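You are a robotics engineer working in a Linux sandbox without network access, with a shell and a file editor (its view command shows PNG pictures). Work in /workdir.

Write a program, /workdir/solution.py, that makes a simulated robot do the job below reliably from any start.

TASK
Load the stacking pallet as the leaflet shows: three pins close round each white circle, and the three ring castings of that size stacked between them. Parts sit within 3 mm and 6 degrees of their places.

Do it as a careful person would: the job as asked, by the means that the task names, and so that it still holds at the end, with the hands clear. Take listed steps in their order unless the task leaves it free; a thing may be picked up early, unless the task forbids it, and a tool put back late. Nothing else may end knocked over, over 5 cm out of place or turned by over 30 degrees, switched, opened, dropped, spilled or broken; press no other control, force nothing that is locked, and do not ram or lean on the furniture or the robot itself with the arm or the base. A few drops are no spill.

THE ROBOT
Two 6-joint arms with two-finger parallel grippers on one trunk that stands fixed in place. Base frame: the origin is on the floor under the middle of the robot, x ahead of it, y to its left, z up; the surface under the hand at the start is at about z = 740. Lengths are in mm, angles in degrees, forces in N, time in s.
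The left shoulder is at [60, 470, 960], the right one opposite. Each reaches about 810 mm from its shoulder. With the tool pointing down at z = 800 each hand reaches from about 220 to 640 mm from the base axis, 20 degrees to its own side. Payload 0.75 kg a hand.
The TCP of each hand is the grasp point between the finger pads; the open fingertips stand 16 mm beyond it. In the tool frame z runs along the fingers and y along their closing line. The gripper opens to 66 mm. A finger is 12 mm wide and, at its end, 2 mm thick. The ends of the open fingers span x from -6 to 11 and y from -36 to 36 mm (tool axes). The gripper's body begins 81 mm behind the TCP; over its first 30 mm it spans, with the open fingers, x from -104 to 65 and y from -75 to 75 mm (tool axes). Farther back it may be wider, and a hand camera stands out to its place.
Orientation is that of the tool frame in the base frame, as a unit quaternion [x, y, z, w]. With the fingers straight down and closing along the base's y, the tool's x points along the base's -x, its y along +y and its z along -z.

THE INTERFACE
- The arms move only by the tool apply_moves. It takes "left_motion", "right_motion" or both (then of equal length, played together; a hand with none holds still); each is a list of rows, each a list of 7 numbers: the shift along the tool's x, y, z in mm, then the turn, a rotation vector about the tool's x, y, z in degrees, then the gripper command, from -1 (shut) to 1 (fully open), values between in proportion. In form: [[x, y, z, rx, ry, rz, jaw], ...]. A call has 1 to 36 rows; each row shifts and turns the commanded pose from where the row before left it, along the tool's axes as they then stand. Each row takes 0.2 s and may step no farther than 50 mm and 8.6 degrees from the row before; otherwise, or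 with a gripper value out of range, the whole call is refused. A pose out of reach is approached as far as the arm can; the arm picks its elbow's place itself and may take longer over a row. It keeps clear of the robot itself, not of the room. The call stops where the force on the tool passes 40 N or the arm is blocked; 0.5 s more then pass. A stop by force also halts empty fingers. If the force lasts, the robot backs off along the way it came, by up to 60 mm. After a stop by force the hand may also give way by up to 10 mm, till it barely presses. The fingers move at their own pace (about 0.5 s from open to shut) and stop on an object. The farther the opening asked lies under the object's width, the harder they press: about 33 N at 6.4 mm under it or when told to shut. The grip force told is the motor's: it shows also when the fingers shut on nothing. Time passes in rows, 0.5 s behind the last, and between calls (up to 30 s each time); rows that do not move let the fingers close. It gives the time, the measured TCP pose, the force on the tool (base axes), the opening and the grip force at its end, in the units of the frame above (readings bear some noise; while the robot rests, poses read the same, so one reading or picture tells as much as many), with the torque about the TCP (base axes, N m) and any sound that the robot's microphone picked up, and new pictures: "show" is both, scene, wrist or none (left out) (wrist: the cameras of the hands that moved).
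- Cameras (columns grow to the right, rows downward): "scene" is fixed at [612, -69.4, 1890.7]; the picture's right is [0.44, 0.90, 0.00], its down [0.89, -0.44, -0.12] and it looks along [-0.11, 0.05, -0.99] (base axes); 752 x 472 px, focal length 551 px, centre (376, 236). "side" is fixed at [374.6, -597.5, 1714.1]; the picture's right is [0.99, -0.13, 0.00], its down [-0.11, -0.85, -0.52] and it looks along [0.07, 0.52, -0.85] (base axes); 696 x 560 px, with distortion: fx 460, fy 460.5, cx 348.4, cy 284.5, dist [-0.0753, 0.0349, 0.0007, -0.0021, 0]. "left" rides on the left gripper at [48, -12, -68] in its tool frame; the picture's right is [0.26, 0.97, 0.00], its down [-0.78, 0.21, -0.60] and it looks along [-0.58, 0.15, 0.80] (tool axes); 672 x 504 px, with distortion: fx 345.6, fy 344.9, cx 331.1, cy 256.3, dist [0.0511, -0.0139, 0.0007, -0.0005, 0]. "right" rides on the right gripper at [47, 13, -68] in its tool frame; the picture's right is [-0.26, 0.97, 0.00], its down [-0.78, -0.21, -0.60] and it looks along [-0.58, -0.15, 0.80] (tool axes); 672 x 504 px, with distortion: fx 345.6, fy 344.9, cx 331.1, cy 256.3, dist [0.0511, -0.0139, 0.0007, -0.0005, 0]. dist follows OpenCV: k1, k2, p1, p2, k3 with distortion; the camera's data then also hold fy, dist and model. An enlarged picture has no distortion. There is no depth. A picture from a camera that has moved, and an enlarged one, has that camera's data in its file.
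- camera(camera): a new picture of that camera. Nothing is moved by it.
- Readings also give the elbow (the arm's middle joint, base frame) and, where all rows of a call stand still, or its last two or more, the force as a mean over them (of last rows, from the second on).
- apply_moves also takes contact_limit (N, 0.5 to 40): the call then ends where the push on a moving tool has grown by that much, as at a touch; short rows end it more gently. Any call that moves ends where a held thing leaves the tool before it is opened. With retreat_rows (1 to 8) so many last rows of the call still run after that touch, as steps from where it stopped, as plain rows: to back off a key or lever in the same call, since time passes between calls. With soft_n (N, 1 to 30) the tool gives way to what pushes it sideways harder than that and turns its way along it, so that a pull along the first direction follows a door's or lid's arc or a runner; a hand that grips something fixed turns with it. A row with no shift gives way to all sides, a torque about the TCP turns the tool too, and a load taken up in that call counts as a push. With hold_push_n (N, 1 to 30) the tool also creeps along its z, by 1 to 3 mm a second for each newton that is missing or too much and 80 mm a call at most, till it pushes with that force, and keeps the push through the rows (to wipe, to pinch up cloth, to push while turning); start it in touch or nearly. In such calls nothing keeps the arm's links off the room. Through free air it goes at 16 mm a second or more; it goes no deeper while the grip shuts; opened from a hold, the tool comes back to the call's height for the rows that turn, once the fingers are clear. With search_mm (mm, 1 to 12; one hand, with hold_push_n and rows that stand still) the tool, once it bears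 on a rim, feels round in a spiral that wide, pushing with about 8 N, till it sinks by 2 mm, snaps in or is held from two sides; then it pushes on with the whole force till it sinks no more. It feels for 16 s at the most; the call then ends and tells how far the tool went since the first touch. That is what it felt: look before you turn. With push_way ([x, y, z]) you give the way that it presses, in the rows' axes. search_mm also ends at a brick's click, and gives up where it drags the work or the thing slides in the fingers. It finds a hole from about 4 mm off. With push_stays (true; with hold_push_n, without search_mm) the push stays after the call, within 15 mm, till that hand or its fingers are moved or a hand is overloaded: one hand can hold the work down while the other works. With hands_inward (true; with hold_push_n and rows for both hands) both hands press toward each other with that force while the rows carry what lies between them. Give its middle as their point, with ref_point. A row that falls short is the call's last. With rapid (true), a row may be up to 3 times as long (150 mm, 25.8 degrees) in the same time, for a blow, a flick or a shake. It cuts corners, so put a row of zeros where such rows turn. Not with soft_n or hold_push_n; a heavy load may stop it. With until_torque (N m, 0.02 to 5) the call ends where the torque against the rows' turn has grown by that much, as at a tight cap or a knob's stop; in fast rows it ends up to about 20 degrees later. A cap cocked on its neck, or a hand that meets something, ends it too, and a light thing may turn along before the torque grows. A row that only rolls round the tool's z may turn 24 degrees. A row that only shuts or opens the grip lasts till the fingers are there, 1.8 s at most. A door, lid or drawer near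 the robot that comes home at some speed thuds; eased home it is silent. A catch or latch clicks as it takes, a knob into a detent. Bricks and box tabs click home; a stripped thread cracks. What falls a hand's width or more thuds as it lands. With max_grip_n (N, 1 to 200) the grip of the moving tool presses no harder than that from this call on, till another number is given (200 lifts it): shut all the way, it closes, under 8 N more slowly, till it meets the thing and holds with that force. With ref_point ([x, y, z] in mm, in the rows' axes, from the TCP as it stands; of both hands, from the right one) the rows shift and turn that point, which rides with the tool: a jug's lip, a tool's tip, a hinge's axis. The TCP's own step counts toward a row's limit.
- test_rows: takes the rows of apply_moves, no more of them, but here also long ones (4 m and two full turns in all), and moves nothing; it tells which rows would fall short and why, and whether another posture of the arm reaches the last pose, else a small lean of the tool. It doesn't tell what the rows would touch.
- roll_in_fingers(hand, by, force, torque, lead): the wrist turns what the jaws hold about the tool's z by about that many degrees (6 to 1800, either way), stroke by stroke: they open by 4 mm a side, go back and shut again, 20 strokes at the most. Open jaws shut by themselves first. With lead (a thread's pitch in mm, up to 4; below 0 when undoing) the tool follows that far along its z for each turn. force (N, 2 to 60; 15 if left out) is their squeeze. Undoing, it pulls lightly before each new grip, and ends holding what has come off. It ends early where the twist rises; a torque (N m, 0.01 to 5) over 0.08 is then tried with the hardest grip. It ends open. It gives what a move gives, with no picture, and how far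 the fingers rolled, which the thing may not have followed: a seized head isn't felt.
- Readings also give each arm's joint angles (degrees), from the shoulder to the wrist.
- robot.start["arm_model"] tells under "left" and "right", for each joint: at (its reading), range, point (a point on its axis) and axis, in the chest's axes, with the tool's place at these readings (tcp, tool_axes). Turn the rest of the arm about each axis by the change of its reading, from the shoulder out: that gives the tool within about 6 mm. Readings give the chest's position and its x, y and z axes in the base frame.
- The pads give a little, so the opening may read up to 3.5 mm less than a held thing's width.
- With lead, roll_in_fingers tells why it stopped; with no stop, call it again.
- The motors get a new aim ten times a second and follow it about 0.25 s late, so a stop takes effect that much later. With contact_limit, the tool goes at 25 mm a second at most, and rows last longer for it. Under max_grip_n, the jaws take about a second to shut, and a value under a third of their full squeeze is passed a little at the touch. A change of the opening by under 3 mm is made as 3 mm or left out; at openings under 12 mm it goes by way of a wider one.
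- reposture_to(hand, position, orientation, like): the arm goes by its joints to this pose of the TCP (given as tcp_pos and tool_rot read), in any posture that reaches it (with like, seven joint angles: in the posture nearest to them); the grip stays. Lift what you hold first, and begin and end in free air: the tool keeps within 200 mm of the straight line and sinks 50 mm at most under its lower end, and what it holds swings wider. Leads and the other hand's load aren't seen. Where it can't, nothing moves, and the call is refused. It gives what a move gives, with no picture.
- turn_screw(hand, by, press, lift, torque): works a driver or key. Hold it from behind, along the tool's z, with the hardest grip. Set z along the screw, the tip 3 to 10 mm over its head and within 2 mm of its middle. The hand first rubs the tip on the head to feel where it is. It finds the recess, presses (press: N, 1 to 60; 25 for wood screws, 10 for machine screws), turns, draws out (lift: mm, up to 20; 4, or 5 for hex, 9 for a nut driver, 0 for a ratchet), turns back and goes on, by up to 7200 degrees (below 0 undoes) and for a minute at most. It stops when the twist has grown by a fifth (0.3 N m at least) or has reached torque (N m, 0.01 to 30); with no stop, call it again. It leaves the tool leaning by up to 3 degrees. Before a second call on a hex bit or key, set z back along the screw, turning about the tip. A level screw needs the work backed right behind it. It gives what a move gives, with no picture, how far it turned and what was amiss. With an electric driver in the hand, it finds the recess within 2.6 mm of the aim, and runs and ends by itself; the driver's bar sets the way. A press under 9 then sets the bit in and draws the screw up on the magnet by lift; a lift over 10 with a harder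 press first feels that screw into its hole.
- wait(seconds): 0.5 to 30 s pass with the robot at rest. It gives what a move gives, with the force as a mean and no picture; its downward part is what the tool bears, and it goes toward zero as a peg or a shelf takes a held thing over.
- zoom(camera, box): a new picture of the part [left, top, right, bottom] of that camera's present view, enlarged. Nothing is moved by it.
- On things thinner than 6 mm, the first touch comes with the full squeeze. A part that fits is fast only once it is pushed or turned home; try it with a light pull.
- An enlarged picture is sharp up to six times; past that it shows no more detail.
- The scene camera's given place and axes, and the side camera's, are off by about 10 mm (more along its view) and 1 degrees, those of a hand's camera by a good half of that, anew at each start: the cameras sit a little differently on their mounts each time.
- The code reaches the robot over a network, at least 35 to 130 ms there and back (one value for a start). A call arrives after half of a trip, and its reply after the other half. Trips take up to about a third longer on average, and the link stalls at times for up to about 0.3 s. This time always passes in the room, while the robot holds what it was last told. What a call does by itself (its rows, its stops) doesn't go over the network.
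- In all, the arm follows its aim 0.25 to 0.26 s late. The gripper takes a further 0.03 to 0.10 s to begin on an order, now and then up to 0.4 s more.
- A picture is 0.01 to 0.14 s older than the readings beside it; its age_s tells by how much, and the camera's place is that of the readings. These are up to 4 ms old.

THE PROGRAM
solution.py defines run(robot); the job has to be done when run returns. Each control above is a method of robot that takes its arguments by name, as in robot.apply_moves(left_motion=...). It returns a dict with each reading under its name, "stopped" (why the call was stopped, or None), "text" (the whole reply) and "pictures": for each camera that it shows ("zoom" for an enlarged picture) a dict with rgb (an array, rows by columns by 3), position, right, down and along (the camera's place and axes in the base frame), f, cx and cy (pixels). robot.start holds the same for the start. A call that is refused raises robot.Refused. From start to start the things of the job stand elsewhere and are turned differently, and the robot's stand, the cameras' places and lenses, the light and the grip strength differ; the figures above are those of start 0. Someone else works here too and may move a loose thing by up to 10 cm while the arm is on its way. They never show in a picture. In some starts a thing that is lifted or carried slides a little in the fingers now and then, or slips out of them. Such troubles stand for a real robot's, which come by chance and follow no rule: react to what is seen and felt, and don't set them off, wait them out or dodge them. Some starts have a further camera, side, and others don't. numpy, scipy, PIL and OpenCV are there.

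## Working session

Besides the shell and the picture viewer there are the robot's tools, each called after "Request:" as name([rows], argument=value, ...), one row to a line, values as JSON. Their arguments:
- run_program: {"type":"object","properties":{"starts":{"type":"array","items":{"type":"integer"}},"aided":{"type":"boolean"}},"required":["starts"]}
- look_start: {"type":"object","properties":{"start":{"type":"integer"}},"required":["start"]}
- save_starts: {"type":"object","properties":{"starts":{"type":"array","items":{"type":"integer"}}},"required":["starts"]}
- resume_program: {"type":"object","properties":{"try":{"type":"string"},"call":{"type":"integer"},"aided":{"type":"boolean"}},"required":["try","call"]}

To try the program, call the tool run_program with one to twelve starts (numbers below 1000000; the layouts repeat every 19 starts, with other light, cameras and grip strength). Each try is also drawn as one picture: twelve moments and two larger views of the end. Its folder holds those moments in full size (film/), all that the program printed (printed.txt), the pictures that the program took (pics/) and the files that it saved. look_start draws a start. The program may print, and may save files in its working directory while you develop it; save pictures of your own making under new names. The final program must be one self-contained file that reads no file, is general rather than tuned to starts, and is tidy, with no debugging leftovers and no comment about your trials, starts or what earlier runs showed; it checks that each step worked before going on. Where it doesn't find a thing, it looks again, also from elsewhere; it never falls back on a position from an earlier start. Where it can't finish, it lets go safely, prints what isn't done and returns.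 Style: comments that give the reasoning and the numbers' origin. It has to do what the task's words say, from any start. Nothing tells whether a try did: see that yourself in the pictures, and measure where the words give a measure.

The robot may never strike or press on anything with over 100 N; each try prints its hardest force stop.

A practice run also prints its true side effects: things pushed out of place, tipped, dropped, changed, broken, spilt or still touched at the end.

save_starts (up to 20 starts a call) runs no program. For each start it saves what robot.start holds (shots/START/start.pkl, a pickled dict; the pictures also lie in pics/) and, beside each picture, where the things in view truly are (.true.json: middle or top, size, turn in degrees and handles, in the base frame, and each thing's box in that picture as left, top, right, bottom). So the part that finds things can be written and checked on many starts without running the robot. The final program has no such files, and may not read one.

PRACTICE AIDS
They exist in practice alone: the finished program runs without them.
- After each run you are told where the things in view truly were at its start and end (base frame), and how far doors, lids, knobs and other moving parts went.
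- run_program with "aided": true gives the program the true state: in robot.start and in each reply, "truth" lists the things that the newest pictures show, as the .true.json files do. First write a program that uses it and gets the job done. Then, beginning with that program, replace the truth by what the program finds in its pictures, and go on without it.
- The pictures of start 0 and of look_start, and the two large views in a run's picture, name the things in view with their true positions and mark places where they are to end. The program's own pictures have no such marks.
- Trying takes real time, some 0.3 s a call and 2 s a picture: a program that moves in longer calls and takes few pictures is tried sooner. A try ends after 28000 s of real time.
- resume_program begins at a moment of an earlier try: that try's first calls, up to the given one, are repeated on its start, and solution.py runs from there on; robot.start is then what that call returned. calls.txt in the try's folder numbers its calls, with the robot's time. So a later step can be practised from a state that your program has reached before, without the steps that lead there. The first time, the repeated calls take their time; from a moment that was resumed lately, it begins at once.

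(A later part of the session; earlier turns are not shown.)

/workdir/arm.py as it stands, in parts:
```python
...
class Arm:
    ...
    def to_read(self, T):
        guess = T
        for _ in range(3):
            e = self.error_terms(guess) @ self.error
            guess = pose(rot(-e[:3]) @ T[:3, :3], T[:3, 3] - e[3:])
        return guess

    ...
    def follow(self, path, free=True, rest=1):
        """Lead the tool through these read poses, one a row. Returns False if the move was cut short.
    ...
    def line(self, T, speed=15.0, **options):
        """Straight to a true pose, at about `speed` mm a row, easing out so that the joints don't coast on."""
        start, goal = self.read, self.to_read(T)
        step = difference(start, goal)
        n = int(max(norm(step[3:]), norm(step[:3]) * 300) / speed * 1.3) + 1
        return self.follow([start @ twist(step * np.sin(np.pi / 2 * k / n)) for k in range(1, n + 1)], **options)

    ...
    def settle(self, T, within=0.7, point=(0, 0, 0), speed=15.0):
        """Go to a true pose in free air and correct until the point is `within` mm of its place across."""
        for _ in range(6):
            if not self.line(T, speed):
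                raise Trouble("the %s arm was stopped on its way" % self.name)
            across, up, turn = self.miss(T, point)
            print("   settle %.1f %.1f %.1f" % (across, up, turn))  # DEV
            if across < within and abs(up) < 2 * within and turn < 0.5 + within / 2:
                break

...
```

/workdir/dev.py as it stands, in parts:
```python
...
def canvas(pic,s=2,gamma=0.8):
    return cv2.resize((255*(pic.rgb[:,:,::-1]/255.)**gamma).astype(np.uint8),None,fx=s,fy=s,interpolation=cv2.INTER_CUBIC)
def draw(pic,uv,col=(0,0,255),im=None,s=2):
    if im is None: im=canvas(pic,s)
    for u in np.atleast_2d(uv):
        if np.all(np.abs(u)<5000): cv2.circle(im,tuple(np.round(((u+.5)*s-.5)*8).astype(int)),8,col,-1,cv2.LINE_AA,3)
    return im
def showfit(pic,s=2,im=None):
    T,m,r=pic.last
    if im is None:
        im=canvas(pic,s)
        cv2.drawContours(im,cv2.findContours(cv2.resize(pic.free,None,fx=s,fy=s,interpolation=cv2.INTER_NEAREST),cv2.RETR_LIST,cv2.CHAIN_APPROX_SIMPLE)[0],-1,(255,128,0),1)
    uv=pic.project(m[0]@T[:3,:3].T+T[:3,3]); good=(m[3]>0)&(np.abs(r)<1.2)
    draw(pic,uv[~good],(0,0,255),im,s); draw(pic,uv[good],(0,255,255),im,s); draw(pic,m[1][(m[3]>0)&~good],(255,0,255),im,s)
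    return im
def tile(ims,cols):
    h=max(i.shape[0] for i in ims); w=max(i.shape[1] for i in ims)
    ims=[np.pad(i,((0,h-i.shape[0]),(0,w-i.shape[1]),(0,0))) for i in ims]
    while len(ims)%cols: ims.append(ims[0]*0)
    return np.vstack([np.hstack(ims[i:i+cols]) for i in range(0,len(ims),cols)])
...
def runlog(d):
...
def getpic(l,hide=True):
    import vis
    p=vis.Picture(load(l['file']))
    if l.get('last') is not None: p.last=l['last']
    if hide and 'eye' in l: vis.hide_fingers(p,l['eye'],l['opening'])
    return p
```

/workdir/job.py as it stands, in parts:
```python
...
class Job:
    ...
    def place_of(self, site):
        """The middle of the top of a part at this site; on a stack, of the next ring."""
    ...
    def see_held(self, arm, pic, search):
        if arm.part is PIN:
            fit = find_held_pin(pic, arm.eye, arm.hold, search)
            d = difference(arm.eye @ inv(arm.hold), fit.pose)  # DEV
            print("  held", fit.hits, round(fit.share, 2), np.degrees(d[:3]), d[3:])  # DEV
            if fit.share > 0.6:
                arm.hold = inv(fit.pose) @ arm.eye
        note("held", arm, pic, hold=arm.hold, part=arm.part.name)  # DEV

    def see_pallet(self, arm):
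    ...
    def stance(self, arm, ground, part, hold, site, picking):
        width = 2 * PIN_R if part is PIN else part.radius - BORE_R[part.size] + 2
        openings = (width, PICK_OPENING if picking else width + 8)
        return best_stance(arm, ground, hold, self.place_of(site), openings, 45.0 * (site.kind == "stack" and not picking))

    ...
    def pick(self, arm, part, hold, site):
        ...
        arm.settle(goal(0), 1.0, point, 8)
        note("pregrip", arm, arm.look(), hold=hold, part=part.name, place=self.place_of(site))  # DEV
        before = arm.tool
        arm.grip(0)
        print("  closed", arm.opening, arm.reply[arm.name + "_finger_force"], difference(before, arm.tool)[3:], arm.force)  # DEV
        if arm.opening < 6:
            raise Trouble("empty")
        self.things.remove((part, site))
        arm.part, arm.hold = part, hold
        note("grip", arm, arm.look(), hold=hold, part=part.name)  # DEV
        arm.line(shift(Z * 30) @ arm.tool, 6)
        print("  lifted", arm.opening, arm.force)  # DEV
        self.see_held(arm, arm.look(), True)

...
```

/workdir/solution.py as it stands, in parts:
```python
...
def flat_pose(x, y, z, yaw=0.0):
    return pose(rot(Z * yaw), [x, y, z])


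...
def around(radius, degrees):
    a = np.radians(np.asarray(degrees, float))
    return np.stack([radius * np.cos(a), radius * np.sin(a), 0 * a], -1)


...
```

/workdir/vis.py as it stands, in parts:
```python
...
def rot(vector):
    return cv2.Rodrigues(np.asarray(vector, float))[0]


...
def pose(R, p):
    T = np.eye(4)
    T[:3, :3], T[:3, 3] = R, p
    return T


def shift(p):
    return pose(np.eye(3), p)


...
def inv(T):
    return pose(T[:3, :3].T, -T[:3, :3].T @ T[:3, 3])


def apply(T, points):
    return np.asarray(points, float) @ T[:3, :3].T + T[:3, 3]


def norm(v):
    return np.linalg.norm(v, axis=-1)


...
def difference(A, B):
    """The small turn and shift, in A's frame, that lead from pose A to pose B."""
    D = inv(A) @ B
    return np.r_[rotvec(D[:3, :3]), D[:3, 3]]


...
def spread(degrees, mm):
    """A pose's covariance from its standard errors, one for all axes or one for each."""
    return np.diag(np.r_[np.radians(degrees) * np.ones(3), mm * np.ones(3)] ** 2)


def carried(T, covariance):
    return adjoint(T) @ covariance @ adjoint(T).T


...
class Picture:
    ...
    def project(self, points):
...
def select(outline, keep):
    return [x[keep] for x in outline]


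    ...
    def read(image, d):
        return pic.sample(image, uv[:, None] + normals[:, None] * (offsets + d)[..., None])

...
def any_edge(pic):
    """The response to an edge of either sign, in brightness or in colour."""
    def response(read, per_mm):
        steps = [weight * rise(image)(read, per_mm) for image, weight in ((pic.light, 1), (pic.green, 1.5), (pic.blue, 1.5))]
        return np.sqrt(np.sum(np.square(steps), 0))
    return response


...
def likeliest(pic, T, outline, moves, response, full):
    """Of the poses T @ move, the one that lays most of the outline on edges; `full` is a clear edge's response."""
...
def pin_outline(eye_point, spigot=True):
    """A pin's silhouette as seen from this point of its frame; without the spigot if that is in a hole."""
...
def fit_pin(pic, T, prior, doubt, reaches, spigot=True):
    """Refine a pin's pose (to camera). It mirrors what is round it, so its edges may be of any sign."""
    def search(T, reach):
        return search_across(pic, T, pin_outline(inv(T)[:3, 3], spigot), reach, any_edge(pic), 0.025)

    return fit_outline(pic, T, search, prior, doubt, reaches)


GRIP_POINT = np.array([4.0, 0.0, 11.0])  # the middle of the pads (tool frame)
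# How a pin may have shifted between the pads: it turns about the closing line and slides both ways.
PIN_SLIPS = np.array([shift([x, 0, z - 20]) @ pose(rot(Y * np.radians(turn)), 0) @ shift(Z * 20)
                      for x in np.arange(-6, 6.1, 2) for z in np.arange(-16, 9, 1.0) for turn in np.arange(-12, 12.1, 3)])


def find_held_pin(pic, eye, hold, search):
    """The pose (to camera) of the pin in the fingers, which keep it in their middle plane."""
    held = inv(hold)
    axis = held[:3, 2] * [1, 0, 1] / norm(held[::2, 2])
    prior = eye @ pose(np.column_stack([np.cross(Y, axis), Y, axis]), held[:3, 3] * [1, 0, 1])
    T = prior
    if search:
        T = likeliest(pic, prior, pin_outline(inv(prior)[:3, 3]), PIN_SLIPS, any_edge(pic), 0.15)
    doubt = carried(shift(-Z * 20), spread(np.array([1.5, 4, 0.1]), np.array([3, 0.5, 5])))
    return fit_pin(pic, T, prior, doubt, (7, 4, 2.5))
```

```bash
cd /workdir && cat exp.py devhook.py dev.py mk.sh t2.py; ls runs/013_start1 runs/013_start1/pics | head -60
```

```text
def run(robot):
    job = Job(robot)
    for arm in job.arms:
        arm.reposture(arm.read)
    scene = job.survey()
    job.first_look(job.arms[1], True)
    camera = job.pallet @ inv(job.scene_view)
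    job.block = find_block(scene, camera, [450, 0], 450, job.pallet)[0]
    job.things = [(PIN, Site("block", k)) for k in range(9)] + [(RINGS[s], Site("mat", tuple(p[:2]))) for s, p in find_rings(scene, camera)]
    job.arms = job.arms[1:]
    site = Site('pallet', 5 if job.pallet[1, 3] > -30 else 3)
    _, arm, hold, source, _ = job.best_move(PIN, [Site('block', k) for k in range(9)], [site])
    job.pick(arm, PIN, hold, source)
    st = job.stance(arm, job.ground(), PIN, arm.hold, site, False)
    hole = job.place_of(site) - Z * PIN_ABOVE
    H = flat_pose(*hole, st.heading)
    goal = lambda off, up, tip=0: H @ shift([*off, up]) @ pose(rot(-Y * np.radians(tip)), 0) @ shift(Z * PIN_LENGTH) @ arm.hold
    end = lambda: apply(inv(H) @ arm.tool @ inv(arm.hold), [0, 0, -PIN_LENGTH])
    point = lambda: apply(inv(arm.hold), [0, 0, -PIN_LENGTH])
    arm.travel(arm.backed(goal((0, 0), 0))); job.see_pallet(arm)
    arm.travel(goal((0, 0), 10)); job.see_pallet(arm)
    offs = [(2.5, 0), (0, 2.5), (-2.5, 0), (0, -2.5)]
    for method, off in [('plain', (0, 0))] * 6 + [('tilt', o) for o in offs] + [('search', o) for o in offs]:
        print('==', method, off)
        if method == 'plain':
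            arm.settle(goal(off, 4), 0.9, point(), 4)
            arm.line(goal(off, -7), 3, free=False); print('  at', end(), arm.force)
        elif method == 'tilt':
            o = (off[0] + 2.5, off[1])
            arm.settle(goal(o, 5, 14), 1.2, point(), 8)
            arm.line(goal(o, -5, 14), 3, free=False); print('  at', end(), arm.force)
            path = [goal((o[0] - 1.5 * k, o[1]), -6, 14) for k in range(1, 5)] + [goal((o[0] - 6 + 3.5 * k / 8, o[1]), -6 - k / 4, 14 - 14 * k / 8) for k in range(1, 9)]
            arm.follow([arm.to_read(T) for T in path[:4]], free=False); print('  slid', end(), arm.force)
            arm.follow([arm.to_read(T) for T in path[4:]], free=False); print('  upright', end(), arm.force)
        else:
            arm.settle(goal(off, 3), 0.9, point(), 4)
            t = arm.reply['time']
            arm.send([np.zeros(6)] * 3, hold_push_n=4, search_mm=5, push_way=(arm.tool[:3, :3].T @ -Z).tolist())
            print('  at', end(), arm.force, arm.reply['time'] - t, [l for l in arm.reply['text'].split('\n') if not l.startswith(('left', 'right_', 'chest', 'time', 'right j'))])
            q = arm.joints(arm.read); arm.aim = arm.chain(q + arm.lead(q))[0]
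        if end()[2] < -2.5 and method != 'search':
            arm.line(goal(end()[:2] / 2, -18), 4, free=False); print('  down', end(), arm.force)
        arm.line(shift(Z * (14 - end()[2])) @ arm.tool, 5)
        if method == 'search': arm.line(shift(Z * (14 - end()[2])) @ arm.tool, 5); arm.reposture(arm.read)
        job.see_pallet(arm)


import pickle, time
np.set_printoptions(precision=1, suppress=True, linewidth=200)
LOG = []
def note(tag, arm=None, pic=None, **kw):
    if arm is not None:
        kw.update(arm=arm.name, read=arm.read, tool=arm.tool, eye=arm.eye, opening=arm.opening)
    if pic is not None:
        kw.update(key=pic.key, last=getattr(pic, 'last', None))
    LOG.append(dict(tag=tag, **kw))
    pickle.dump(LOG, open('log.pkl', 'wb'))
_init = Picture.__init__
def _init2(self, data):
    _init(self, data); self.key = int(np.asarray(data['rgb'])[::7, ::7].astype(np.int64).sum())
Picture.__init__ = _init2
import json,cv2,numpy as np,pickle,glob,time
from scipy.spatial.transform import Rotation
np.set_printoptions(precision=2,suppress=True,linewidth=200)
def load(path):
    p=json.load(open(path[:-4]+'.json'))
    for k in ('position','right','down','along','dist'):
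        if k in p: p[k]=np.array(p[k],float)
    p['rgb']=cv2.imread(path)[:,:,::-1].copy()
    return p
def canvas(pic,s=2,gamma=0.8):
    return cv2.resize((255*(pic.rgb[:,:,::-1]/255.)**gamma).astype(np.uint8),None,fx=s,fy=s,interpolation=cv2.INTER_CUBIC)
def draw(pic,uv,col=(0,0,255),im=None,s=2):
    if im is None: im=canvas(pic,s)
    for u in np.atleast_2d(uv):
        if np.all(np.abs(u)<5000): cv2.circle(im,tuple(np.round(((u+.5)*s-.5)*8).astype(int)),8,col,-1,cv2.LINE_AA,3)
    return im
def showfit(pic,s=2,im=None):
    T,m,r=pic.last
    if im is None:
        im=canvas(pic,s)
        cv2.drawContours(im,cv2.findContours(cv2.resize(pic.free,None,fx=s,fy=s,interpolation=cv2.INTER_NEAREST),cv2.RETR_LIST,cv2.CHAIN_APPROX_SIMPLE)[0],-1,(255,128,0),1)
    uv=pic.project(m[0]@T[:3,:3].T+T[:3,3]); good=(m[3]>0)&(np.abs(r)<1.2)
    draw(pic,uv[~good],(0,0,255),im,s); draw(pic,uv[good],(0,255,255),im,s); draw(pic,m[1][(m[3]>0)&~good],(255,0,255),im,s)
    return im
def tile(ims,cols):
    h=max(i.shape[0] for i in ims); w=max(i.shape[1] for i in ims)
    ims=[np.pad(i,((0,h-i.shape[0]),(0,w-i.shape[1]),(0,0))) for i in ims]
    while len(ims)%cols: ims.append(ims[0]*0)
    return np.vstack([np.hstack(ims[i:i+cols]) for i in range(0,len(ims),cols)])
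def truth(i):
    T={}
    for f in glob.glob(f'/workdir/shots/{i}/pics/*.true.json'):
        for t in json.load(open(f))['things']: T[(t['name'],tuple(t['centre']))]=t
    return list(T.values())
def runlog(d):
    import os
    L=pickle.load(open(d+'/log.pkl','rb'))
    if os.path.exists(d+'/keys.pkl'): K=pickle.load(open(d+'/keys.pkl','rb'))
    else:
        K={int(cv2.imread(f)[::7,::7].astype(np.int64).sum()):f for f in glob.glob(d+'/pics/*.png')}; pickle.dump(K,open(d+'/keys.pkl','wb'))
    for l in L:
        if 'key' in l: l['file']=K.get(l['key'])
    return L
def getpic(l,hide=True):
    import vis
    p=vis.Picture(load(l['file']))
    if l.get('last') is not None: p.last=l['last']
    if hide and 'eye' in l: vis.hide_fingers(p,l['eye'],l['opening'])
    return p
cd /workdir; cat vis.py arm.py plan.py job.py devhook.py > solution.py; python3 -c "import solution"
from dev import *
import solution as S
from solution import *
import sys
class Rb: pass
for i in map(int,sys.argv[1:]):
    r=Rb(); r.start=pickle.load(open(f'shots/{i}/start.pkl','rb'))
    job=Job(r); pic=Picture(r.start['pictures']['scene']); job.pallet=find_pallet(pic,pic.pose)
    T=truth(i); pins=[t for t in T if 'pin' in t['name']]; c=np.mean([t['centre'] for t in pins],0)
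    job.block=flat_pose(c[0],c[1],762,np.radians(pins[0]['yaw']))
    job.things=[(PIN,Site('block',k)) for k in range(9)]+[(RINGS[['large','medium','small'].index(t['name'].split()[0])],Site('mat',tuple(t['centre'][:2]))) for t in T if 'ring' in t['name']]
    def pick(arm,part,hold,site):
        st=job.stance(arm,job.ground(site),part,hold,site,True); job.things.remove((part,site)); arm.part,arm.hold=part,hold
        print('   ',arm.name,part.name,site.kind,'tilt %.0f'%np.degrees(np.arccos(-hold[2,2])),'%.1f %.0f'%(st.cost,np.degrees(st.heading)),end=' -> ')
    def put(arm,site):
        st=job.stance(arm,job.ground(),arm.part,arm.hold,site,False); job.things.append((arm.part,site)); arm.part=None
        print(site.kind,site.at if site.kind!='mat' else '','%.1f %.0f drop %.0f'%(st.cost,np.degrees(st.heading),st.drop))
    job.pick,job.put=pick,put
    print('start',i,job.pallet[:2,3])
    for k in range(9):
        free = [site for part, site in job.things if site.kind == "block"]
        free.sort(key=lambda s: norm(job.place_of(s) - job.arms[1].shoulder))
        job.bring(PIN, free[:2], Site("pallet", k))
    for s in range(3):
        for n in range(3):
            src=[site for part, site in job.things if site.kind == "mat" and part is RINGS[s]]
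            if src: job.bring(RINGS[s], src, Site("stack", (s, n)))
runs/013_start1:
calls.txt
film
film.png
log.pkl
pics
printed.txt
solution.py

runs/013_start1/pics:
000_left.json
000_left.png
000_right.json
000_right.png
000_scene.json
000_scene.png
000_side.json
000_side.png
007_scene.json
007_scene.png
008_zoom.json
008_zoom.png
011_right.json
011_right.png
014_right.json
014_right.png
016_right.json
016_right.png
018_right.json
018_right.png
021_right.json
021_right.png
023_right.json
023_right.png
026_right.json
026_right.png
028_right.json
028_right.png
040_right.json
040_right.png
051_right.json
051_right.png
064_right.json
064_right.png
075_right.json
075_right.png
083_right.json
083_right.png
095_right.json
095_right.png
107_right.json
107_right.png
118_right.json
118_right.png
129_right.json
129_right.png
142_right.json
142_right.png
151_right.json
151_right.png
```

```bash
cd /workdir && cat > t5.py <<'E'
from dev import *
import vis,sys
from vis import *
d=sys.argv[1]; L=runlog(d)
ims=[]
for l in L:
    if l['tag'] in('pregrip','grip','held') and l.get('file'):
        p=getpic(l)
        im=canvas(p,1)
        if 'hold' in l:
            T=l['eye']@inv(l['hold'])
            draw(p,p.project(apply(T,pin_outline(inv(T)[:3,3])[0])),(0,0,255),im,1)
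        cv2.putText(im,l['tag']+l['file'][-14:],(5,20),0,.6,(0,255,255))
        ims.append(im[100:,100:600])
cv2.imwrite('v/a.png',tile(ims[:6],3))
E
python3 t5.py runs/013_start1; cat runs/013_start1/calls.txt | head -40
```

```text
1 0.8 s reposture_to
2 1.6 s reposture_to
3 9.0 s apply_moves
4 15.8 s apply_moves
5 15.9 s camera
6 16.2 s zoom
7 22.7 s apply_moves
8 22.8 s camera
9 30.6 s apply_moves
10 30.7 s camera
11 32.4 s apply_moves
12 32.5 s camera
13 34.5 s apply_moves
14 34.6 s camera
15 35.6 s apply_moves
16 35.7 s camera
17 37.9 s apply_moves
18 38.0 s camera
19 44.0 s apply_moves
20 44.1 s camera
21 46.8 s apply_moves
22 46.9 s camera
23 48.3 s apply_moves
24 49.5 s apply_moves
25 50.5 s apply_moves
26 51.5 s apply_moves
27 52.5 s apply_moves
28 53.5 s apply_moves
29 55.5 s apply_moves
30 57.2 s apply_moves
31 59.5 s apply_moves
32 59.5 s camera
33 61.1 s apply_moves
34 62.5 s apply_moves
35 63.4 s apply_moves
36 64.4 s apply_moves
37 65.4 s apply_moves
38 67.2 s apply_moves
39 69.0 s apply_moves
40 71.4 s apply_moves
```

View /workdir/v/a.png

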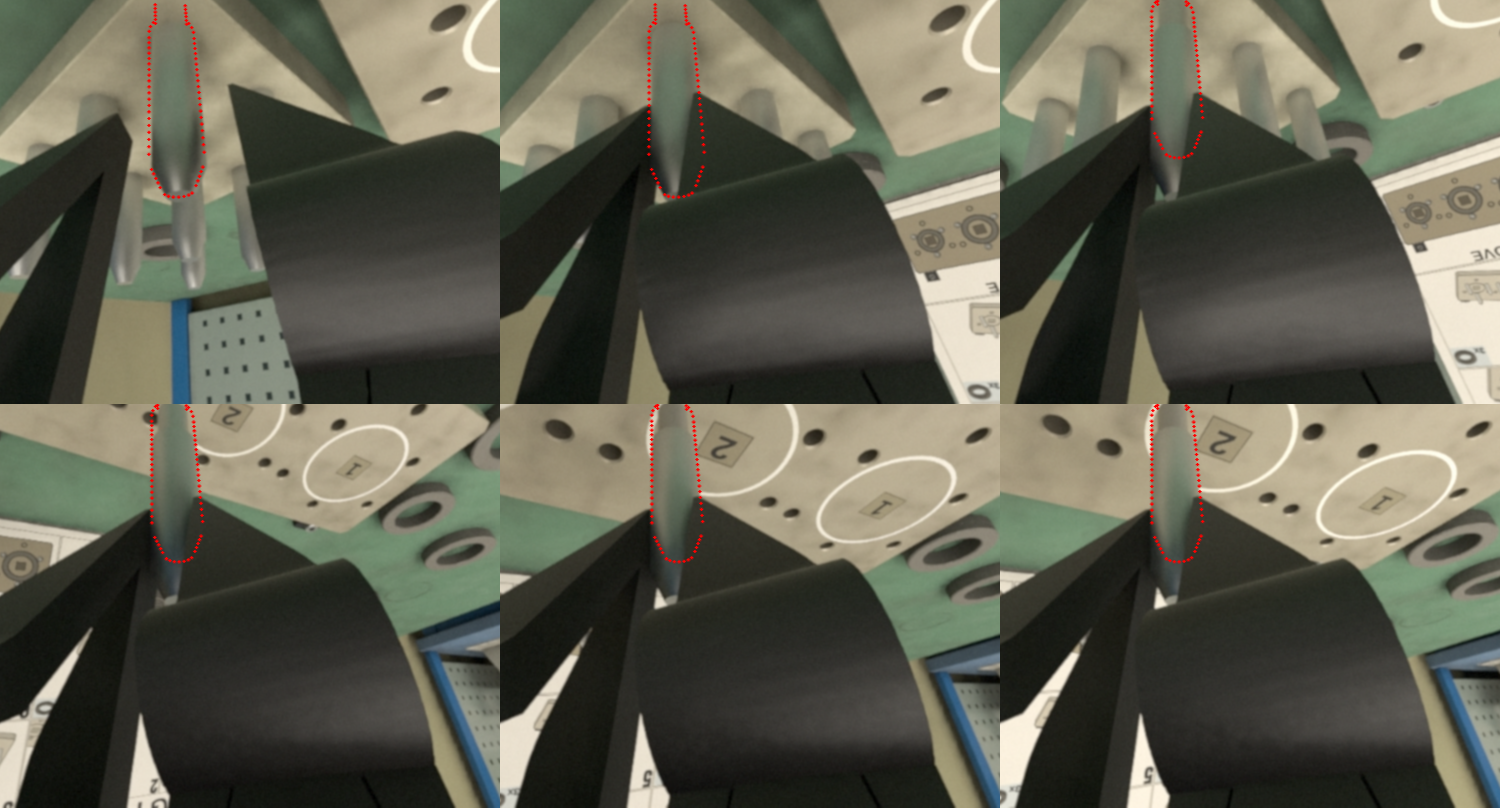

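```bash
cd /workdir && cat > t5.py <<'E'
from dev import *
import vis,sys
from vis import *
ims=[]
for d in sys.argv[1:]:
  L=runlog(d); n=0
  for l in L:
    if l['tag'] in('grip','held') and l.get('file') and n<5:
        p=getpic(l); n+=1
        im=canvas(p,2)
        cv2.putText(im,l['tag']+l['file'][-14:],(400,120),0,.6,(0,255,255))
        ims.append(im[100:660,400:720])
cv2.imwrite('v/a.png',tile(ims,5))
E
python3 t5.py runs/013_start1 runs/013_start0
```

```text
(no output)
```

View /workdir/v/a.png

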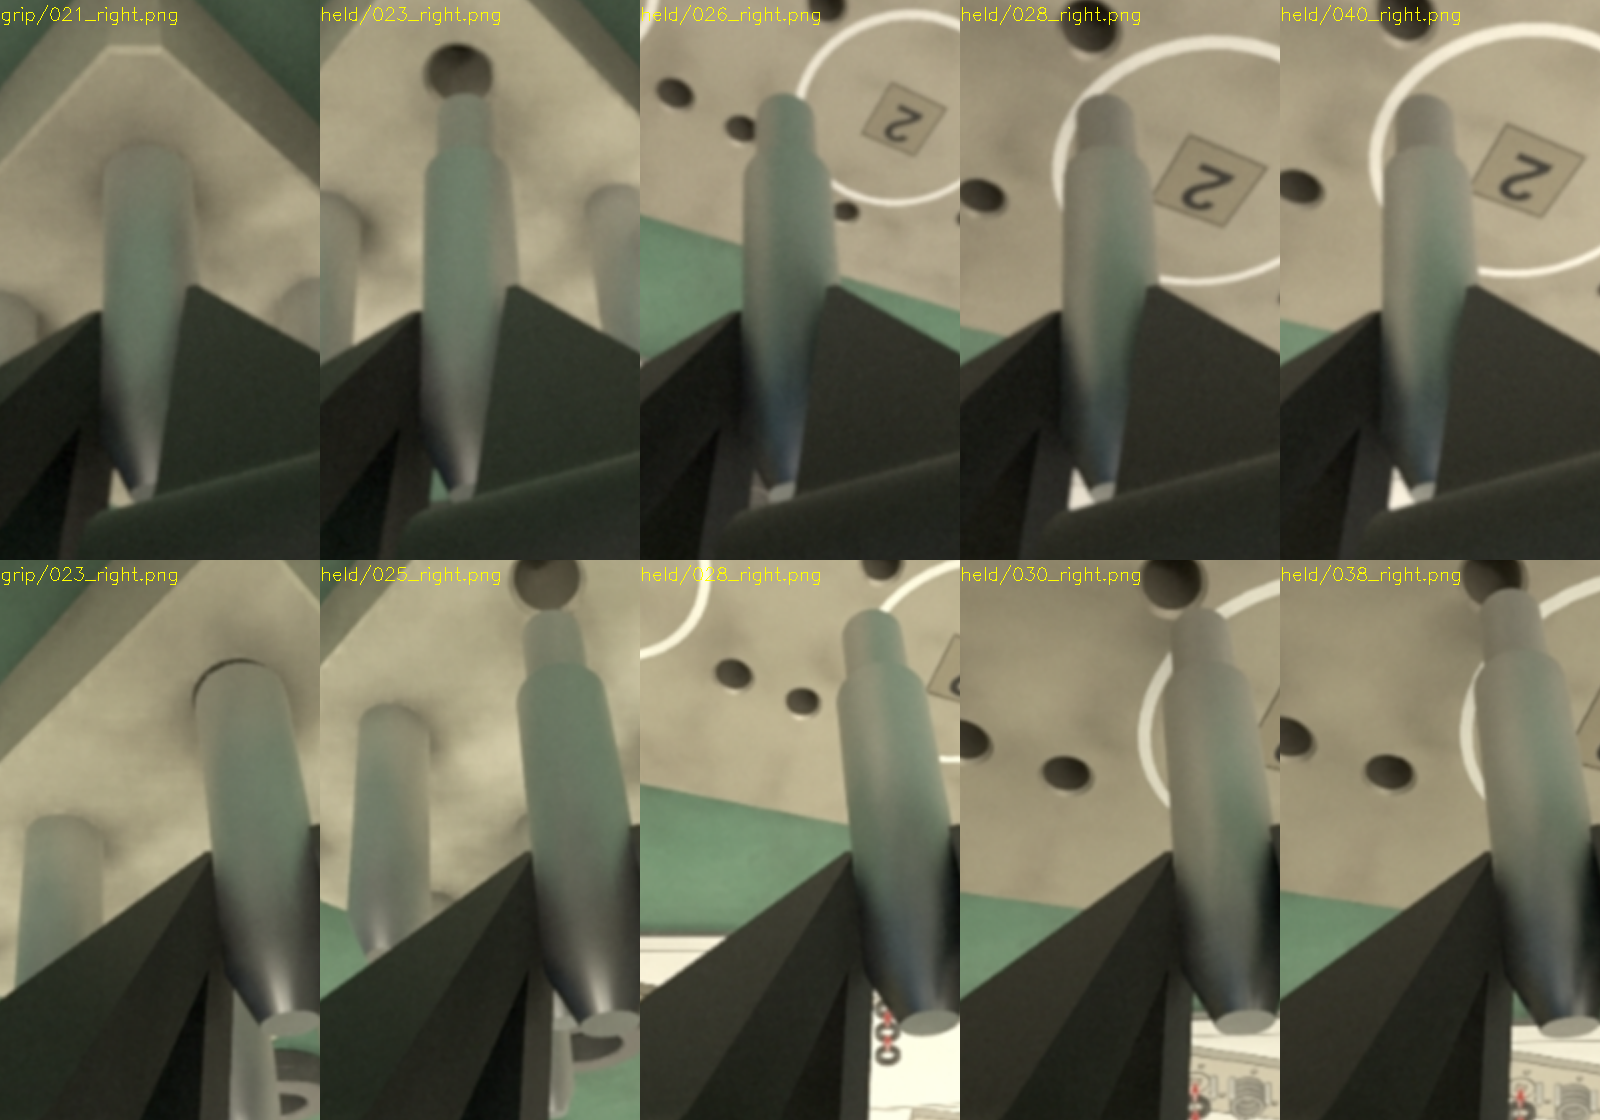

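```bash
cd /workdir && python3 - <<'E'
s=open('vis.py').read()
a=s.index("GRIP_POINT = ")
s=s[:a]+'''GRIP_POINT = np.array([4.0, 0.0, 11.0])  # the middle of the pads (tool frame)


def in_middle_plane(held):
    """A pin's pose (tool frame) as the closed fingers make it: in their middle plane."""
    axis = held[:3, 2] * [1, 0, 1] / norm(held[::2, 2])
    return pose(np.column_stack([np.cross(Y, axis), Y, axis]), held[:3, 3] * [1, 0, 1])


def find_held_pin(pic, eye, hold):
    """The pose (to camera) of the pin in the fingers.

    It may have turned about the pads. A slide along its axis looks much the same from the camera,
    so that is left to be felt when the pin touches the pallet.
    """
    held = in_middle_plane(inv(hold))
    pads = shift(Z * apply(inv(held), GRIP_POINT)[2])
    turns = np.array([pads @ pose(rot(Y * turn), 0) @ inv(pads) for turn in np.radians(np.arange(-16, 16.1, 0.5))])
    prior = eye @ held
    outline = pin_outline(inv(prior)[:3, 3])
    T = likeliest(pic, prior, select(outline, outline[0][:, 2] < -40), turns, any_edge(pic), 0.15)
    return fit_pin(pic, T, prior, carried(pads, spread(np.array([1.0, 6, 0.1]), np.array([0.7, 0.4, 0.5]))), (5, 3, 2.5))
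'''
open('vis.py','w').write(s)
E
cat > t6.py <<'E'
from dev import *
import vis,sys
from vis import *
ims=[]
for d in sys.argv[1:]:
  L=runlog(d); n=0
  for l in L:
    if l['tag']=='grip': h0=l['hold']; part=l['part']
    if l['tag'] in('held',) and l.get('file') and part=='pin':
        p=getpic(l); n+=1
        f=find_held_pin(p,l['eye'],h0)
        held=inv(l['eye'])@f.pose
        print(l['file'][-22:],f.hits,round(f.share,2),apply(h0@held,[0,0,-71])-[0,0,-71],np.degrees(difference(inv(h0),held)[:3]))
        if n in(1,2,3,5,20): ims.append(showfit(p)[100:660,400:800])
cv2.imwrite('v/a.png',tile(ims,5))
E
python3 t6.py runs/013_start1 runs/013_start0
```

```text
rt1/pics/023_right.png 41 0.85 [ 2.96 -0.13  0.02] [-0.29 -2.35  0.  ]
rt1/pics/026_right.png 41 0.87 [ 3.02 -0.4   0.14] [-0.52 -2.44  0.  ]
rt1/pics/028_right.png 39 0.83 [ 3.08 -0.33  0.09] [-0.48 -2.67 -0.  ]
rt1/pics/040_right.png 40 0.85 [ 3.05 -0.47  0.11] [-0.6  -2.57  0.  ]
rt1/pics/051_right.png 45 0.96 [ 2.99 -0.58  0.15] [-0.73 -2.44  0.  ]
rt1/pics/064_right.png 41 0.87 [ 3.12 -0.68  0.09] [-0.87 -2.55 -0.  ]
rt1/pics/075_right.png 41 0.87 [ 3.05 -0.72  0.08] [-0.86 -2.61  0.  ]
rt1/pics/083_right.png 43 0.91 [ 1.89 -0.84  0.09] [-0.96 -1.14  0.  ]
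rt1/pics/095_right.png 43 0.91 [ 1.89 -0.86  0.07] [-0.99 -1.19  0.  ]
rt1/pics/107_right.png 43 0.91 [ 1.89 -0.73  0.03] [-0.85 -1.27  0.  ]
rt1/pics/118_right.png 44 0.94 [ 1.83 -0.74  0.07] [-0.86 -1.14  0.  ]
rt1/pics/129_right.png 44 0.94 [ 1.79 -0.7   0.04] [-0.79 -1.07  0.  ]
rt1/pics/142_right.png 45 0.96 [ 1.72 -0.69  0.08] [-0.8  -1.02 -0.  ]
rt1/pics/151_right.png 44 0.92 [ 0.32 -0.68  0.07] [-0.75  0.4   0.  ]
rt1/pics/163_right.png 44 0.92 [-1.39 -0.79  0.16] [-0.86  2.25  0.  ]
rt1/pics/174_right.png 42 0.89 [ 5.76 -1.07  0.52] [-1.21 -5.62  0.  ]
rt1/pics/183_right.png 43 0.91 [ 1.05 -1.07  0.07] [-1.12 -0.42  0.  ]
rt0/pics/025_right.png 53 0.84 [ 0.36 -0.8  -0.51] [-0.71 -0.52 -0.  ]
rt0/pics/028_right.png 60 0.94 [ 0.46 -0.8  -0.64] [-0.7  -0.76  0.  ]
rt0/pics/030_right.png 55 0.87 [ 0.6   0.5  -0.63] [ 0.65 -1.15  0.  ]
rt0/pics/038_right.png 55 0.86 [-3.17 -0.21 -0.59] [-0.1  3.2 -0. ]
rt0/pics/050_right.png 54 0.84 [-1.67  0.09 -0.5 ] [ 0.34  1.63 -0.  ]
rt0/pics/058_right.png 56 0.88 [-1.33  0.01 -0.67] [ 0.12  1.24 -0.  ]
rt0/pics/070_right.png 58 0.91 [-0.8  -0.02 -0.64] [ 0.08  0.63 -0.  ]
rt0/pics/080_right.png 57 0.89 [-0.59 -0.09 -0.61] [0.02 0.34 0.  ]
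rt0/pics/091_right.png 57 0.89 [-0.2   0.01 -0.62] [ 0.12 -0.07 -0.  ]
rt0/pics/102_right.png 53 0.83 [-0.13 -0.12 -0.62] [-0.04 -0.19 -0.  ]
rt0/pics/110_right.png 57 0.89 [ 0.04 -0.13 -0.55] [-0.04 -0.6   0.  ]
rt0/pics/118_right.png 55 0.87 [ 3.64 -0.07 -0.46] [ 0.04 -4.43  0.  ]
rt0/pics/126_right.png 50 0.79 [ 0.37 -0.1  -0.29] [ 0.18 -0.59  0.  ]
rt0/pics/139_right.png 59 0.94 [ 2.34 -0.44 -0.25] [-0.37 -3.06  0.  ]
rt0/pics/151_right.png 52 0.84 [ 3.92 -0.52 -0.06] [-0.43 -4.53  0.  ]
rt0/pics/159_right.png 55 0.9 [ 6.54 -0.15  0.33] [-0.01 -7.41  0.  ]
rt0/pics/171_right.png 52 0.85 [ 6.94 -0.07  0.35] [ 0.09 -7.84  0.  ]
```

```bash
cd /workdir && tail -25 vis.py && ls && ls runs
```

```text
    return fit_outline(pic, T, search, prior, doubt, reaches)


GRIP_POINT = np.array([4.0, 0.0, 11.0])  # the middle of the pads (tool frame)


def in_middle_plane(held):
    """A pin's pose (tool frame) as the closed fingers make it: in their middle plane."""
    axis = held[:3, 2] * [1, 0, 1] / norm(held[::2, 2])
    return pose(np.column_stack([np.cross(Y, axis), Y, axis]), held[:3, 3] * [1, 0, 1])


def find_held_pin(pic, eye, hold):
    """The pose (to camera) of the pin in the fingers.

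    It may have turned about the pads. A slide along its axis looks much the same from the camera,
    so that is left to be felt when the pin touches the pallet.
    """
    held = in_middle_plane(inv(hold))
    pads = shift(Z * apply(inv(held), GRIP_POINT)[2])
    turns = np.array([pads @ pose(rot(Y * turn), 0) @ inv(pads) for turn in np.radians(np.arange(-16, 16.1, 0.5))])
    prior = eye @ held
    outline = pin_outline(inv(prior)[:3, 3])
    T = likeliest(pic, prior, select(outline, outline[0][:, 2] < -40), turns, any_edge(pic), 0.15)
    return fit_pin(pic, T, prior, carried(pads, spread(np.array([1.0, 6, 0.1]), np.array([0.7, 0.4, 0.5]))), (5, 3, 2.5))
arm.py
arm0.py
dev.py
devhook.py
exp.py
job.py
mk.sh
pics
plan.py
runs
shots
solution.py
start0
t1.py
t2.py
t3.py
t4.py
t5.py
t6.py
v
vis.py
002_start14
003_start2
004_start2
005_start2
006_start2
006_start6
007_start0
008_start0
009_start0
009_start6
010_start6
011_start6
012_start6
013_start0
013_start1
```

```bash
cd /workdir && python3 - <<'E'
s=open('job.py').read()
s=s.replace("fit = find_held_pin(pic, arm.eye, arm.hold, search)","fit = find_held_pin(pic, arm.eye, arm.hold)")
s=s.replace("""        arm.part, arm.hold = part, hold
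""","""        arm.part, arm.hold = part, inv(flat_pose(*self.place_of(site), stance.heading)) @ arm.tool
""")
open('job.py','w').write(s)
s=open('exp.py').read()
a=s.index("    offs = [")
s=s[:a]+'''    offs = [(2.5, 0), (0, 2.5), (-2.5, 0), (0, -2.5)]
    def hover(off):
        for _ in range(3):
            arm.line(goal(off, 4), 4)
            if norm(end()[:2] - off) < 1.0: break
    for method, off in [('plain', (0, 0))] * 5 + [('servo', o) for o in offs] + [('spiral', o) for o in offs] + [('nudge', o) for o in offs]:
        t = arm.reply['time']
        hover(off); out = [end()]
        arm.line(goal(off, -8), 3, free=False); out.append(end())
        c = np.array(off, float)
        if method == 'servo':
            for k in range(8):
                if end()[2] < -2.5: break
                c2 = np.clip(c - end()[:2] * 0.8, -8, 8)
                arm.follow([arm.to_read(goal(c + (c2 - c) * u, -8)) for u in (0, 0.33, 0.67, 1)], free=False); c = c2; out.append(end())
        if method == 'nudge':
            for k in range(8):
                if end()[2] < -2.5: break
                c = np.clip(c * 0.5 - end()[:2] * 0.5, -8, 8)
                arm.follow([arm.to_read(goal(c, z)) for z in (0, 0, -3, -6, -8)], free=False); out.append(end())
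        if method == 'spiral':
            for k in range(3):
                if end()[2] < -2.5: break
                c = c - end()[:2]
                arm.follow([arm.to_read(goal(c + around(3 * np.sin(np.pi * n / 30), n * 36)[:2], -8)) for n in range(31)], free=False); out.append(end())
        if end()[2] < -2.5:
            arm.line(goal(end()[:2], -20), 4, free=False); out.append(end())
        print('==', method, off, 'IN' if end()[2] < -10 else 'MISS', *out, 'F', arm.force, '%.0f s' % (arm.reply['time'] - t))
        job.see_pallet(arm); print('   seen', end())
        arm.line(goal(end()[:2], 10), 5)
        job.see_pallet(arm)
'''
open('exp.py','w').write(s)
E
sed -i 's/print("   settle/0 and print("   settle/' arm.py; sh mk.sh && cat exp.py >> solution.py && python3 -c "import solution"
```

```text
(no output)
```

Request:
run_program(starts=[0,1])

```text
start 0: the program ran to its end; ended at 232 s after 158 calls; force stops 0; side effects: nest pin is still touched; picture: runs/014_start0/film.png
truly, at the start (base frame, mm): locating pin middle [330.0, -163.0, 781.0], turned -77.0 degrees; locating pin middle [340.0, -206.0, 781.0], turned -77.0 degrees; locating pin middle [350.0, -249.0, 781.0], turned -77.0 degrees; locating pin middle [373.0, -153.0, 781.0], turned -77.0 degrees; locating pin middle [383.0, -196.0, 781.0], turned -77.0 degrees; locating pin middle [393.0, -239.0, 781.0], turned -77.0 degrees; locating pin middle [416.0, -143.0, 781.0], turned -77.0 degrees; locating pin middle [426.0, -186.0, 781.0], turned -77.0 degrees; locating pin middle [436.0, -229.0, 781.0], turned -77.0 degrees; large ring casting middle [441.0, 275.0, 748.0], turned -93.0 degrees; large ring casting middle [592.0, 445.0, 748.0], turned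 88.0 degrees; large ring casting middle [407.0, -435.0, 748.0], turned -32.0 degrees; medium ring casting middle [383.0, 384.0, 748.0], turned -121.0 degrees; medium ring casting middle [582.0, 312.0, 748.0], turned -65.0 degrees; medium ring casting middle [659.0, -397.0, 748.0], turned -22.0 degrees; small ring casting middle [709.0, 407.0, 748.0], turned -93.0 degrees
truly, at the end (base frame, mm): locating pin middle [497.0, -45.0, 803.0], turned -24.0 degrees; locating pin middle [340.0, -206.0, 781.0], turned -77.0 degrees; locating pin middle [350.0, -249.0, 781.0], turned -77.0 degrees; locating pin middle [373.0, -153.0, 781.0], turned -77.0 degrees; locating pin middle [383.0, -196.0, 781.0], turned -77.0 degrees; locating pin middle [393.0, -239.0, 781.0], turned -77.0 degrees; locating pin middle [416.0, -143.0, 781.0], turned -77.0 degrees; locating pin middle [426.0, -186.0, 781.0], turned -77.0 degrees; locating pin middle [436.0, -229.0, 781.0], turned -77.0 degrees; large ring casting middle [441.0, 275.0, 748.0], turned -93.0 degrees; large ring casting middle [592.0, 445.0, 748.0], turned 88.0 degrees; large ring casting middle [407.0, -435.0, 748.0], turned -32.0 degrees; medium ring casting middle [383.0, 384.0, 748.0], turned -121.0 degrees; medium ring casting middle [582.0, 312.0, 748.0], turned -65.0 degrees; medium ring casting middle [659.0, -397.0, 748.0], turned -22.0 degrees; small ring casting middle [709.0, 407.0, 748.0], turned -93.0 degrees
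 [-0.3 -0.1  0. ]
  pallet True 318 0.91 [ 0.   0.1 -0.1] [-0.1 -0.2 -0.1]
== spiral (0, 2.5) IN [0.8 1.7 3.6] [ 0.9 -0.1 -3.1] [  0.5  -0.5 -16.8] F [0.3 0.5 3.8] 8 s
  held 24 0.39 [ -1.2 -10.6   0. ] [-3.5  0.6  0.1]
  pallet True 216 0.92 [-0. -0.  0.] [-0.1  0.2  0.1]
   seen [  0.6  -0.2 -16.8]
  held 53 0.85 [ 0.1 -3.2  0. ] [-1.2  0.1 -0. ]
  pallet True 323 0.92 [ 0.  0. -0.] [ 0.2 -0.1 -0.2]
== spiral (-2.5, 0) IN [-2.7  0.8  5.5] [ 0.5  0.2 -4.7] [  0.6  -0.2 -16.7] F [-4.7 -2.9  3.9] 7 s
  held 26 0.43 [-0.9 -9.7  0. ] [-3.1  0.4  0.1]
  pallet True 209 0.92 [-0.1 -0.   0.1] [0.1 0.2 0.1]
   seen [  0.7   0.1 -16.8]
  held 53 0.85 [ 0.1 -0.7  0. ] [-0.2 -0.1  0.1]
  pallet True 267 0.91 [ 0.1 -0.  -0. ] [-0.2 -0.5  0. ]
== spiral (0, -2.5) IN [ 0.6 -3.3  3.2] [ 2.3 -1.  -1.6] [-2.6 -0.4 -7.8] [ -1.1  -0.  -15. ] F [-1.3 -0.5  3.1] 14 s
  held 23 0.38 [ -1.1 -10.5   0. ] [-3.4  0.5  0.1]
  pallet True 211 0.93 [ 0.1 -0.   0.1] [-0.   0.1 -0. ]
   seen [ -1.1   0.  -15. ]
  held 56 0.9 [-0.2 -2.6  0. ] [-0.8  0.1 -0. ]
  pallet True 262 0.89 [-0.   0.1 -0. ] [0.1 0.  0.1]
== nudge (2.5, 0) IN [ 1.9 -0.4  5.1] [ 4.5 -0.  -1.6] [ 1.9  0.1 -6.2] [  2.4  -0.  -16.6] F [-5.8 -5.6  4.2] 9 s
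  held 27 0.45 [-0.9 -6.8  0. ] [-2.1  0.4  0.1]
  pallet True 201 0.91 [-0.  0. -0.] [ 0.2 -0.1 -0. ]
   seen [  2.2  -0.1 -16.6]
  held 51 0.82 [0.  1.7 0. ] [ 0.6 -0.   0.1]
  pallet True 225 0.87 [0. 0. 0.] [-0.2 -0.   0.1]
== nudge (0, 2.5) IN [1.1 3.4 5.4] [ 1.9  3.8 -0.9] [ 0.8 -0.4 -3.4] [  1.   -0.  -16.8] F [-9.  -7.8  2.3] 10 s
  held 25 0.42 [-1.  -8.8  0. ] [-2.8  0.5  0.1]
  pallet True 207 0.92 [-0.  -0.  -0.1] [-0.1  0.1 -0.1]
   seen [  1.1   0.1 -16.7]
  held 53 0.85 [-0.1 -0.2 -0. ] [-0.1  0.1 -0.1]
  pallet True 261 0.88 [-0.  -0.   0.1] [ 0.1 -0.1  0. ]
== nudge (-2.5, 0) IN [-3.3 -0.1  3.7] [-0.9  1.7 -1. ] [ 0.7  0.3 -4.2] [  0.6   0.  -16.7] F [-4.9 -5.7  2.5] 9 s
  held 27 0.45 [-0.9 -8.6  0. ] [-2.8  0.5  0.2]
  pallet True 205 0.92 [ 0.1 -0.  -0. ] [-0.1  0.1  0.1]
   seen [  0.7   0.  -16.7]
  held 53 0.85 [-0.2 -0.5  0. ] [-0.4  0.2 -0.2]
  pallet True 256 0.9 [-0.  0.  0.] [-0.2  0.1 -0.1]
== nudge (0, -2.5) IN [ 0.5 -4.4  3.7] [ 1.8 -2.9 -1. ] [ 0.6 -0.1 -2.8] [  0.5   0.3 -17. ] F [-6.3 -6.6  5.2] 10 s
  held 27 0.45 [-0.8 -9.4 -0. ] [-2.6  0.3  0.2]
  pallet True 200 0.9 [-0.   0.  -0.1] [ 0.2 -0.1 -0.1]
   seen [  0.2   0.2 -17. ]
  held 52 0.84 [ 0.4 -2.6 -0. ] [-0.5 -0.2  0.2]
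  pallet True 223 0.87 [0.  0.  0.1] [-0.1  0.2  0.3]

start 1: the program ran to its end; ended at 252 s after 165 calls; force stops 0; side effects: nest pin is still touched; picture: runs/014_start1/film.png
truly, at the start (base frame, mm): locating pin middle [452.0, -223.0, 781.0], turned -82.0 degrees; locating pin middle [459.0, -267.0, 781.0], turned -82.0 degrees; locating pin middle [465.0, -310.0, 781.0], turned -82.0 degrees; locating pin middle [496.0, -217.0, 781.0], turned -82.0 degrees; locating pin middle [502.0, -261.0, 781.0], turned -82.0 degrees; locating pin middle [508.0, -304.0, 781.0], turned -82.0 degrees; locating pin middle [540.0, -211.0, 781.0], turned -82.0 degrees; locating pin middle [546.0, -254.0, 781.0], turned -82.0 degrees; locating pin middle [552.0, -298.0, 781.0], turned -82.0 degrees; large ring casting middle [436.0, 231.0, 748.0], turned -90.0 degrees; large ring casting middle [580.0, 385.0, 748.0], turned -50.0 degrees; large ring casting middle [464.0, -443.0, 748.0], turned -102.0 degrees; medium ring casting middle [329.0, 381.0, 748.0], turned -76.0 degrees; medium ring casting middle [546.0, 243.0, 748.0], turned -38.0 degrees; medium ring casting middle [650.0, -405.0, 748.0], turned -37.0 degrees; small ring casting middle [751.0, 392.0, 748.0], turned -85.0 degrees
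truly, at the end (base frame, mm): locating pin middle [500.0, -45.0, 808.0], turned -12.0 degrees; locating pin middle [459.0, -267.0, 781.0], turned -82.0 degrees; locating pin middle [465.0, -310.0, 781.0], turned -82.0 degrees; locating pin middle [496.0, -217.0, 781.0], turned -82.0 degrees; locating pin middle [502.0, -261.0, 781.0], turned -82.0 degrees; locating pin middle [508.0, -304.0, 781.0], turned -82.0 degrees; locating pin middle [540.0, -211.0, 781.0], turned -82.0 degrees; locating pin middle [546.0, -254.0, 781.0], turned -82.0 degrees; locating pin middle [552.0, -298.0, 781.0], turned -82.0 degrees; large ring casting middle [436.0, 231.0, 748.0], turned -90.0 degrees; large ring casting middle [580.0, 385.0, 748.0], turned -50.0 degrees; large ring casting middle [464.0, -443.0, 748.0], turned -102.0 degrees; medium ring casting middle [329.0, 381.0, 748.0], turned -76.0 degrees; medium ring casting middle [546.0, 243.0, 748.0], turned -38.0 degrees; medium ring casting middle [650.0, -405.0, 748.0], turned -37.0 degrees; small ring casting middle [751.0, 392.0, 748.0], turned -85.0 degrees
.3  2.2 -1.4] [-2.3 -0.3 -6.9] [ -1.3  -0.9 -16.5] F [0.2 1.  2.1] 13 s
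  held 11 0.24 [ -0.5 -11.4  -0. ] [-3.7  0.3  0.1]
  pallet True 194 0.8 [-0. -0.  0.] [ 0.2  0.1 -0.2]
   seen [ -1.5  -0.7 -16.4]
  held 38 0.83 [ 0.1 -3.9 -0. ] [-1.4 -0.   0. ]
  pallet True 220 0.76 [ 0. -0.  0.] [-0.2 -0.1  0.1]
== spiral (-2.5, 0) IN [-2.3 -0.5  3.5] [ 0.  -0.7 -3. ] [  0.8  -0.4 -17.2] F [-3.  -2.2  1.9] 7 s
  held 24 0.5 [ 0.2 -0.2 -0. ] [-0.3  0.   0. ]
  pallet True 184 0.8 [0.1 0.  0. ] [ 0.2 -0.1 -0. ]
   seen [  0.5  -0.6 -17.2]
  held 31 0.66 [ 0.2  1.8 -0. ] [ 0.8  0.1 -0. ]
  pallet True 225 0.78 [ 0. -0. -0.] [-0.1 -0.  -0.1]
== spiral (0, -2.5) IN [-0.5 -3.7  3.3] [ 1.4 -4.4 -1. ] [-0.6 -0.3 -6.6] [  0.8  -0.2 -14.8] F [-6.9 -6.1  0.9] 14 s
  held 27 0.57 [-0.2  0.2 -0. ] [-0.2 -0.1  0.1]
  pallet True 190 0.78 [ 0.  -0.   0.1] [-0.1  0.3  0.2]
   seen [  1.    0.1 -15. ]
  held 42 0.88 [-0.1 -0.3 -0. ] [-0.2 -0.2 -0.1]
  pallet True 218 0.75 [-0.  0. -0.] [ 0.1 -0.1 -0.2]
== nudge (2.5, 0) IN [3.5 0.1 9.5] [ 5.8  1.1 -1.3] [ 0.8 -0.5 -8.1] [  1.1  -0.9 -17.3] F [-9.6 -9.7  4.2] 7 s
  held 18 0.4 [-0.3 -8.9 -0. ] [-2.8  0.4  0.1]
  pallet True 189 0.79 [-0. -0. -0.] [-0.2  0.2  0. ]
   seen [  1.3  -0.6 -17.3]
  held 39 0.81 [-0.1  0.2 -0. ] [ 0.1  0.  -0. ]
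  pallet True 214 0.75 [ 0.1  0.1 -0. ] [ 0.1 -0.1  0.1]
== nudge (0, 2.5) IN [-0.7  2.3  4.6] [ 1.7  3.4 -1.6] [ 2.4  3.  -1.6] [ 1.3  0.1 -2.4] [ 0.8 -0.7 -2.3] [ 1.2 -1.1 -2.7] [  4.2  -0.7 -13.8] F [-5.9 -6.2  0.1] 14 s
  held 28 0.6 [-0.   3.7  0. ] [1.1 0.1 0. ]
  pallet True 200 0.79 [-0.  -0.1  0. ] [-0.  0.  0.]
   seen [  4.3  -0.6 -13.9]
  held 43 0.91 [-0.1  3.8  0. ] [ 1.2  0.  -0.1]
  pallet True 248 0.78 [0.  0.1 0. ] [ 0.2 -0.2 -0. ]
== nudge (-2.5, 0) IN [-2.8 -0.6  4.1] [-1.   1.8 -1.5] [ 2.6  1.6 -2.1] [ 0.2  0.4 -2.7] [  1.5  -0.5 -14.6] F [-4.2 -4.7  1.4] 11 s
  held 29 0.62 [-0.1 -0.1  0. ] [-0.1  0.1  0.1]
  pallet True 201 0.82 [-0.  -0.  -0.1] [0.  0.2 0.1]
   seen [  1.6  -0.4 -14.6]
  held 43 0.91 [0.1 0.2 0. ] [ 0.1 -0.1  0. ]
  pallet True 239 0.78 [-0.  0. -0.] [-0.1 -0.3 -0.2]
== nudge (0, -2.5) IN [-1.3 -3.5  4.8] [ 3.6 -3.3 -1. ] [ 1.2  2.1 -1.1] [ 2.9  0.4 -1.8] [ 1.9 -0.3 -2. ] [ 1.  -0.9 -4.2] [  1.5  -0.4 -17. ] F [-8.2 -7.   3.1] 15 s
  held 8 0.17 [-0.3 -9.1 -0. ] [-3.2  0.1  0.1]
  pallet True 185 0.77 [0. 0. 0.] [-0.  -0.   0.3]
   seen [  1.7  -0.4 -17.2]
  held 43 0.91 [0.  0.4 0. ] [ 0.2 -0.1 -0. ]
  pallet True 254 0.79 [-0.  0.  0.] [-0.1 -0.1 -0.4]
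```

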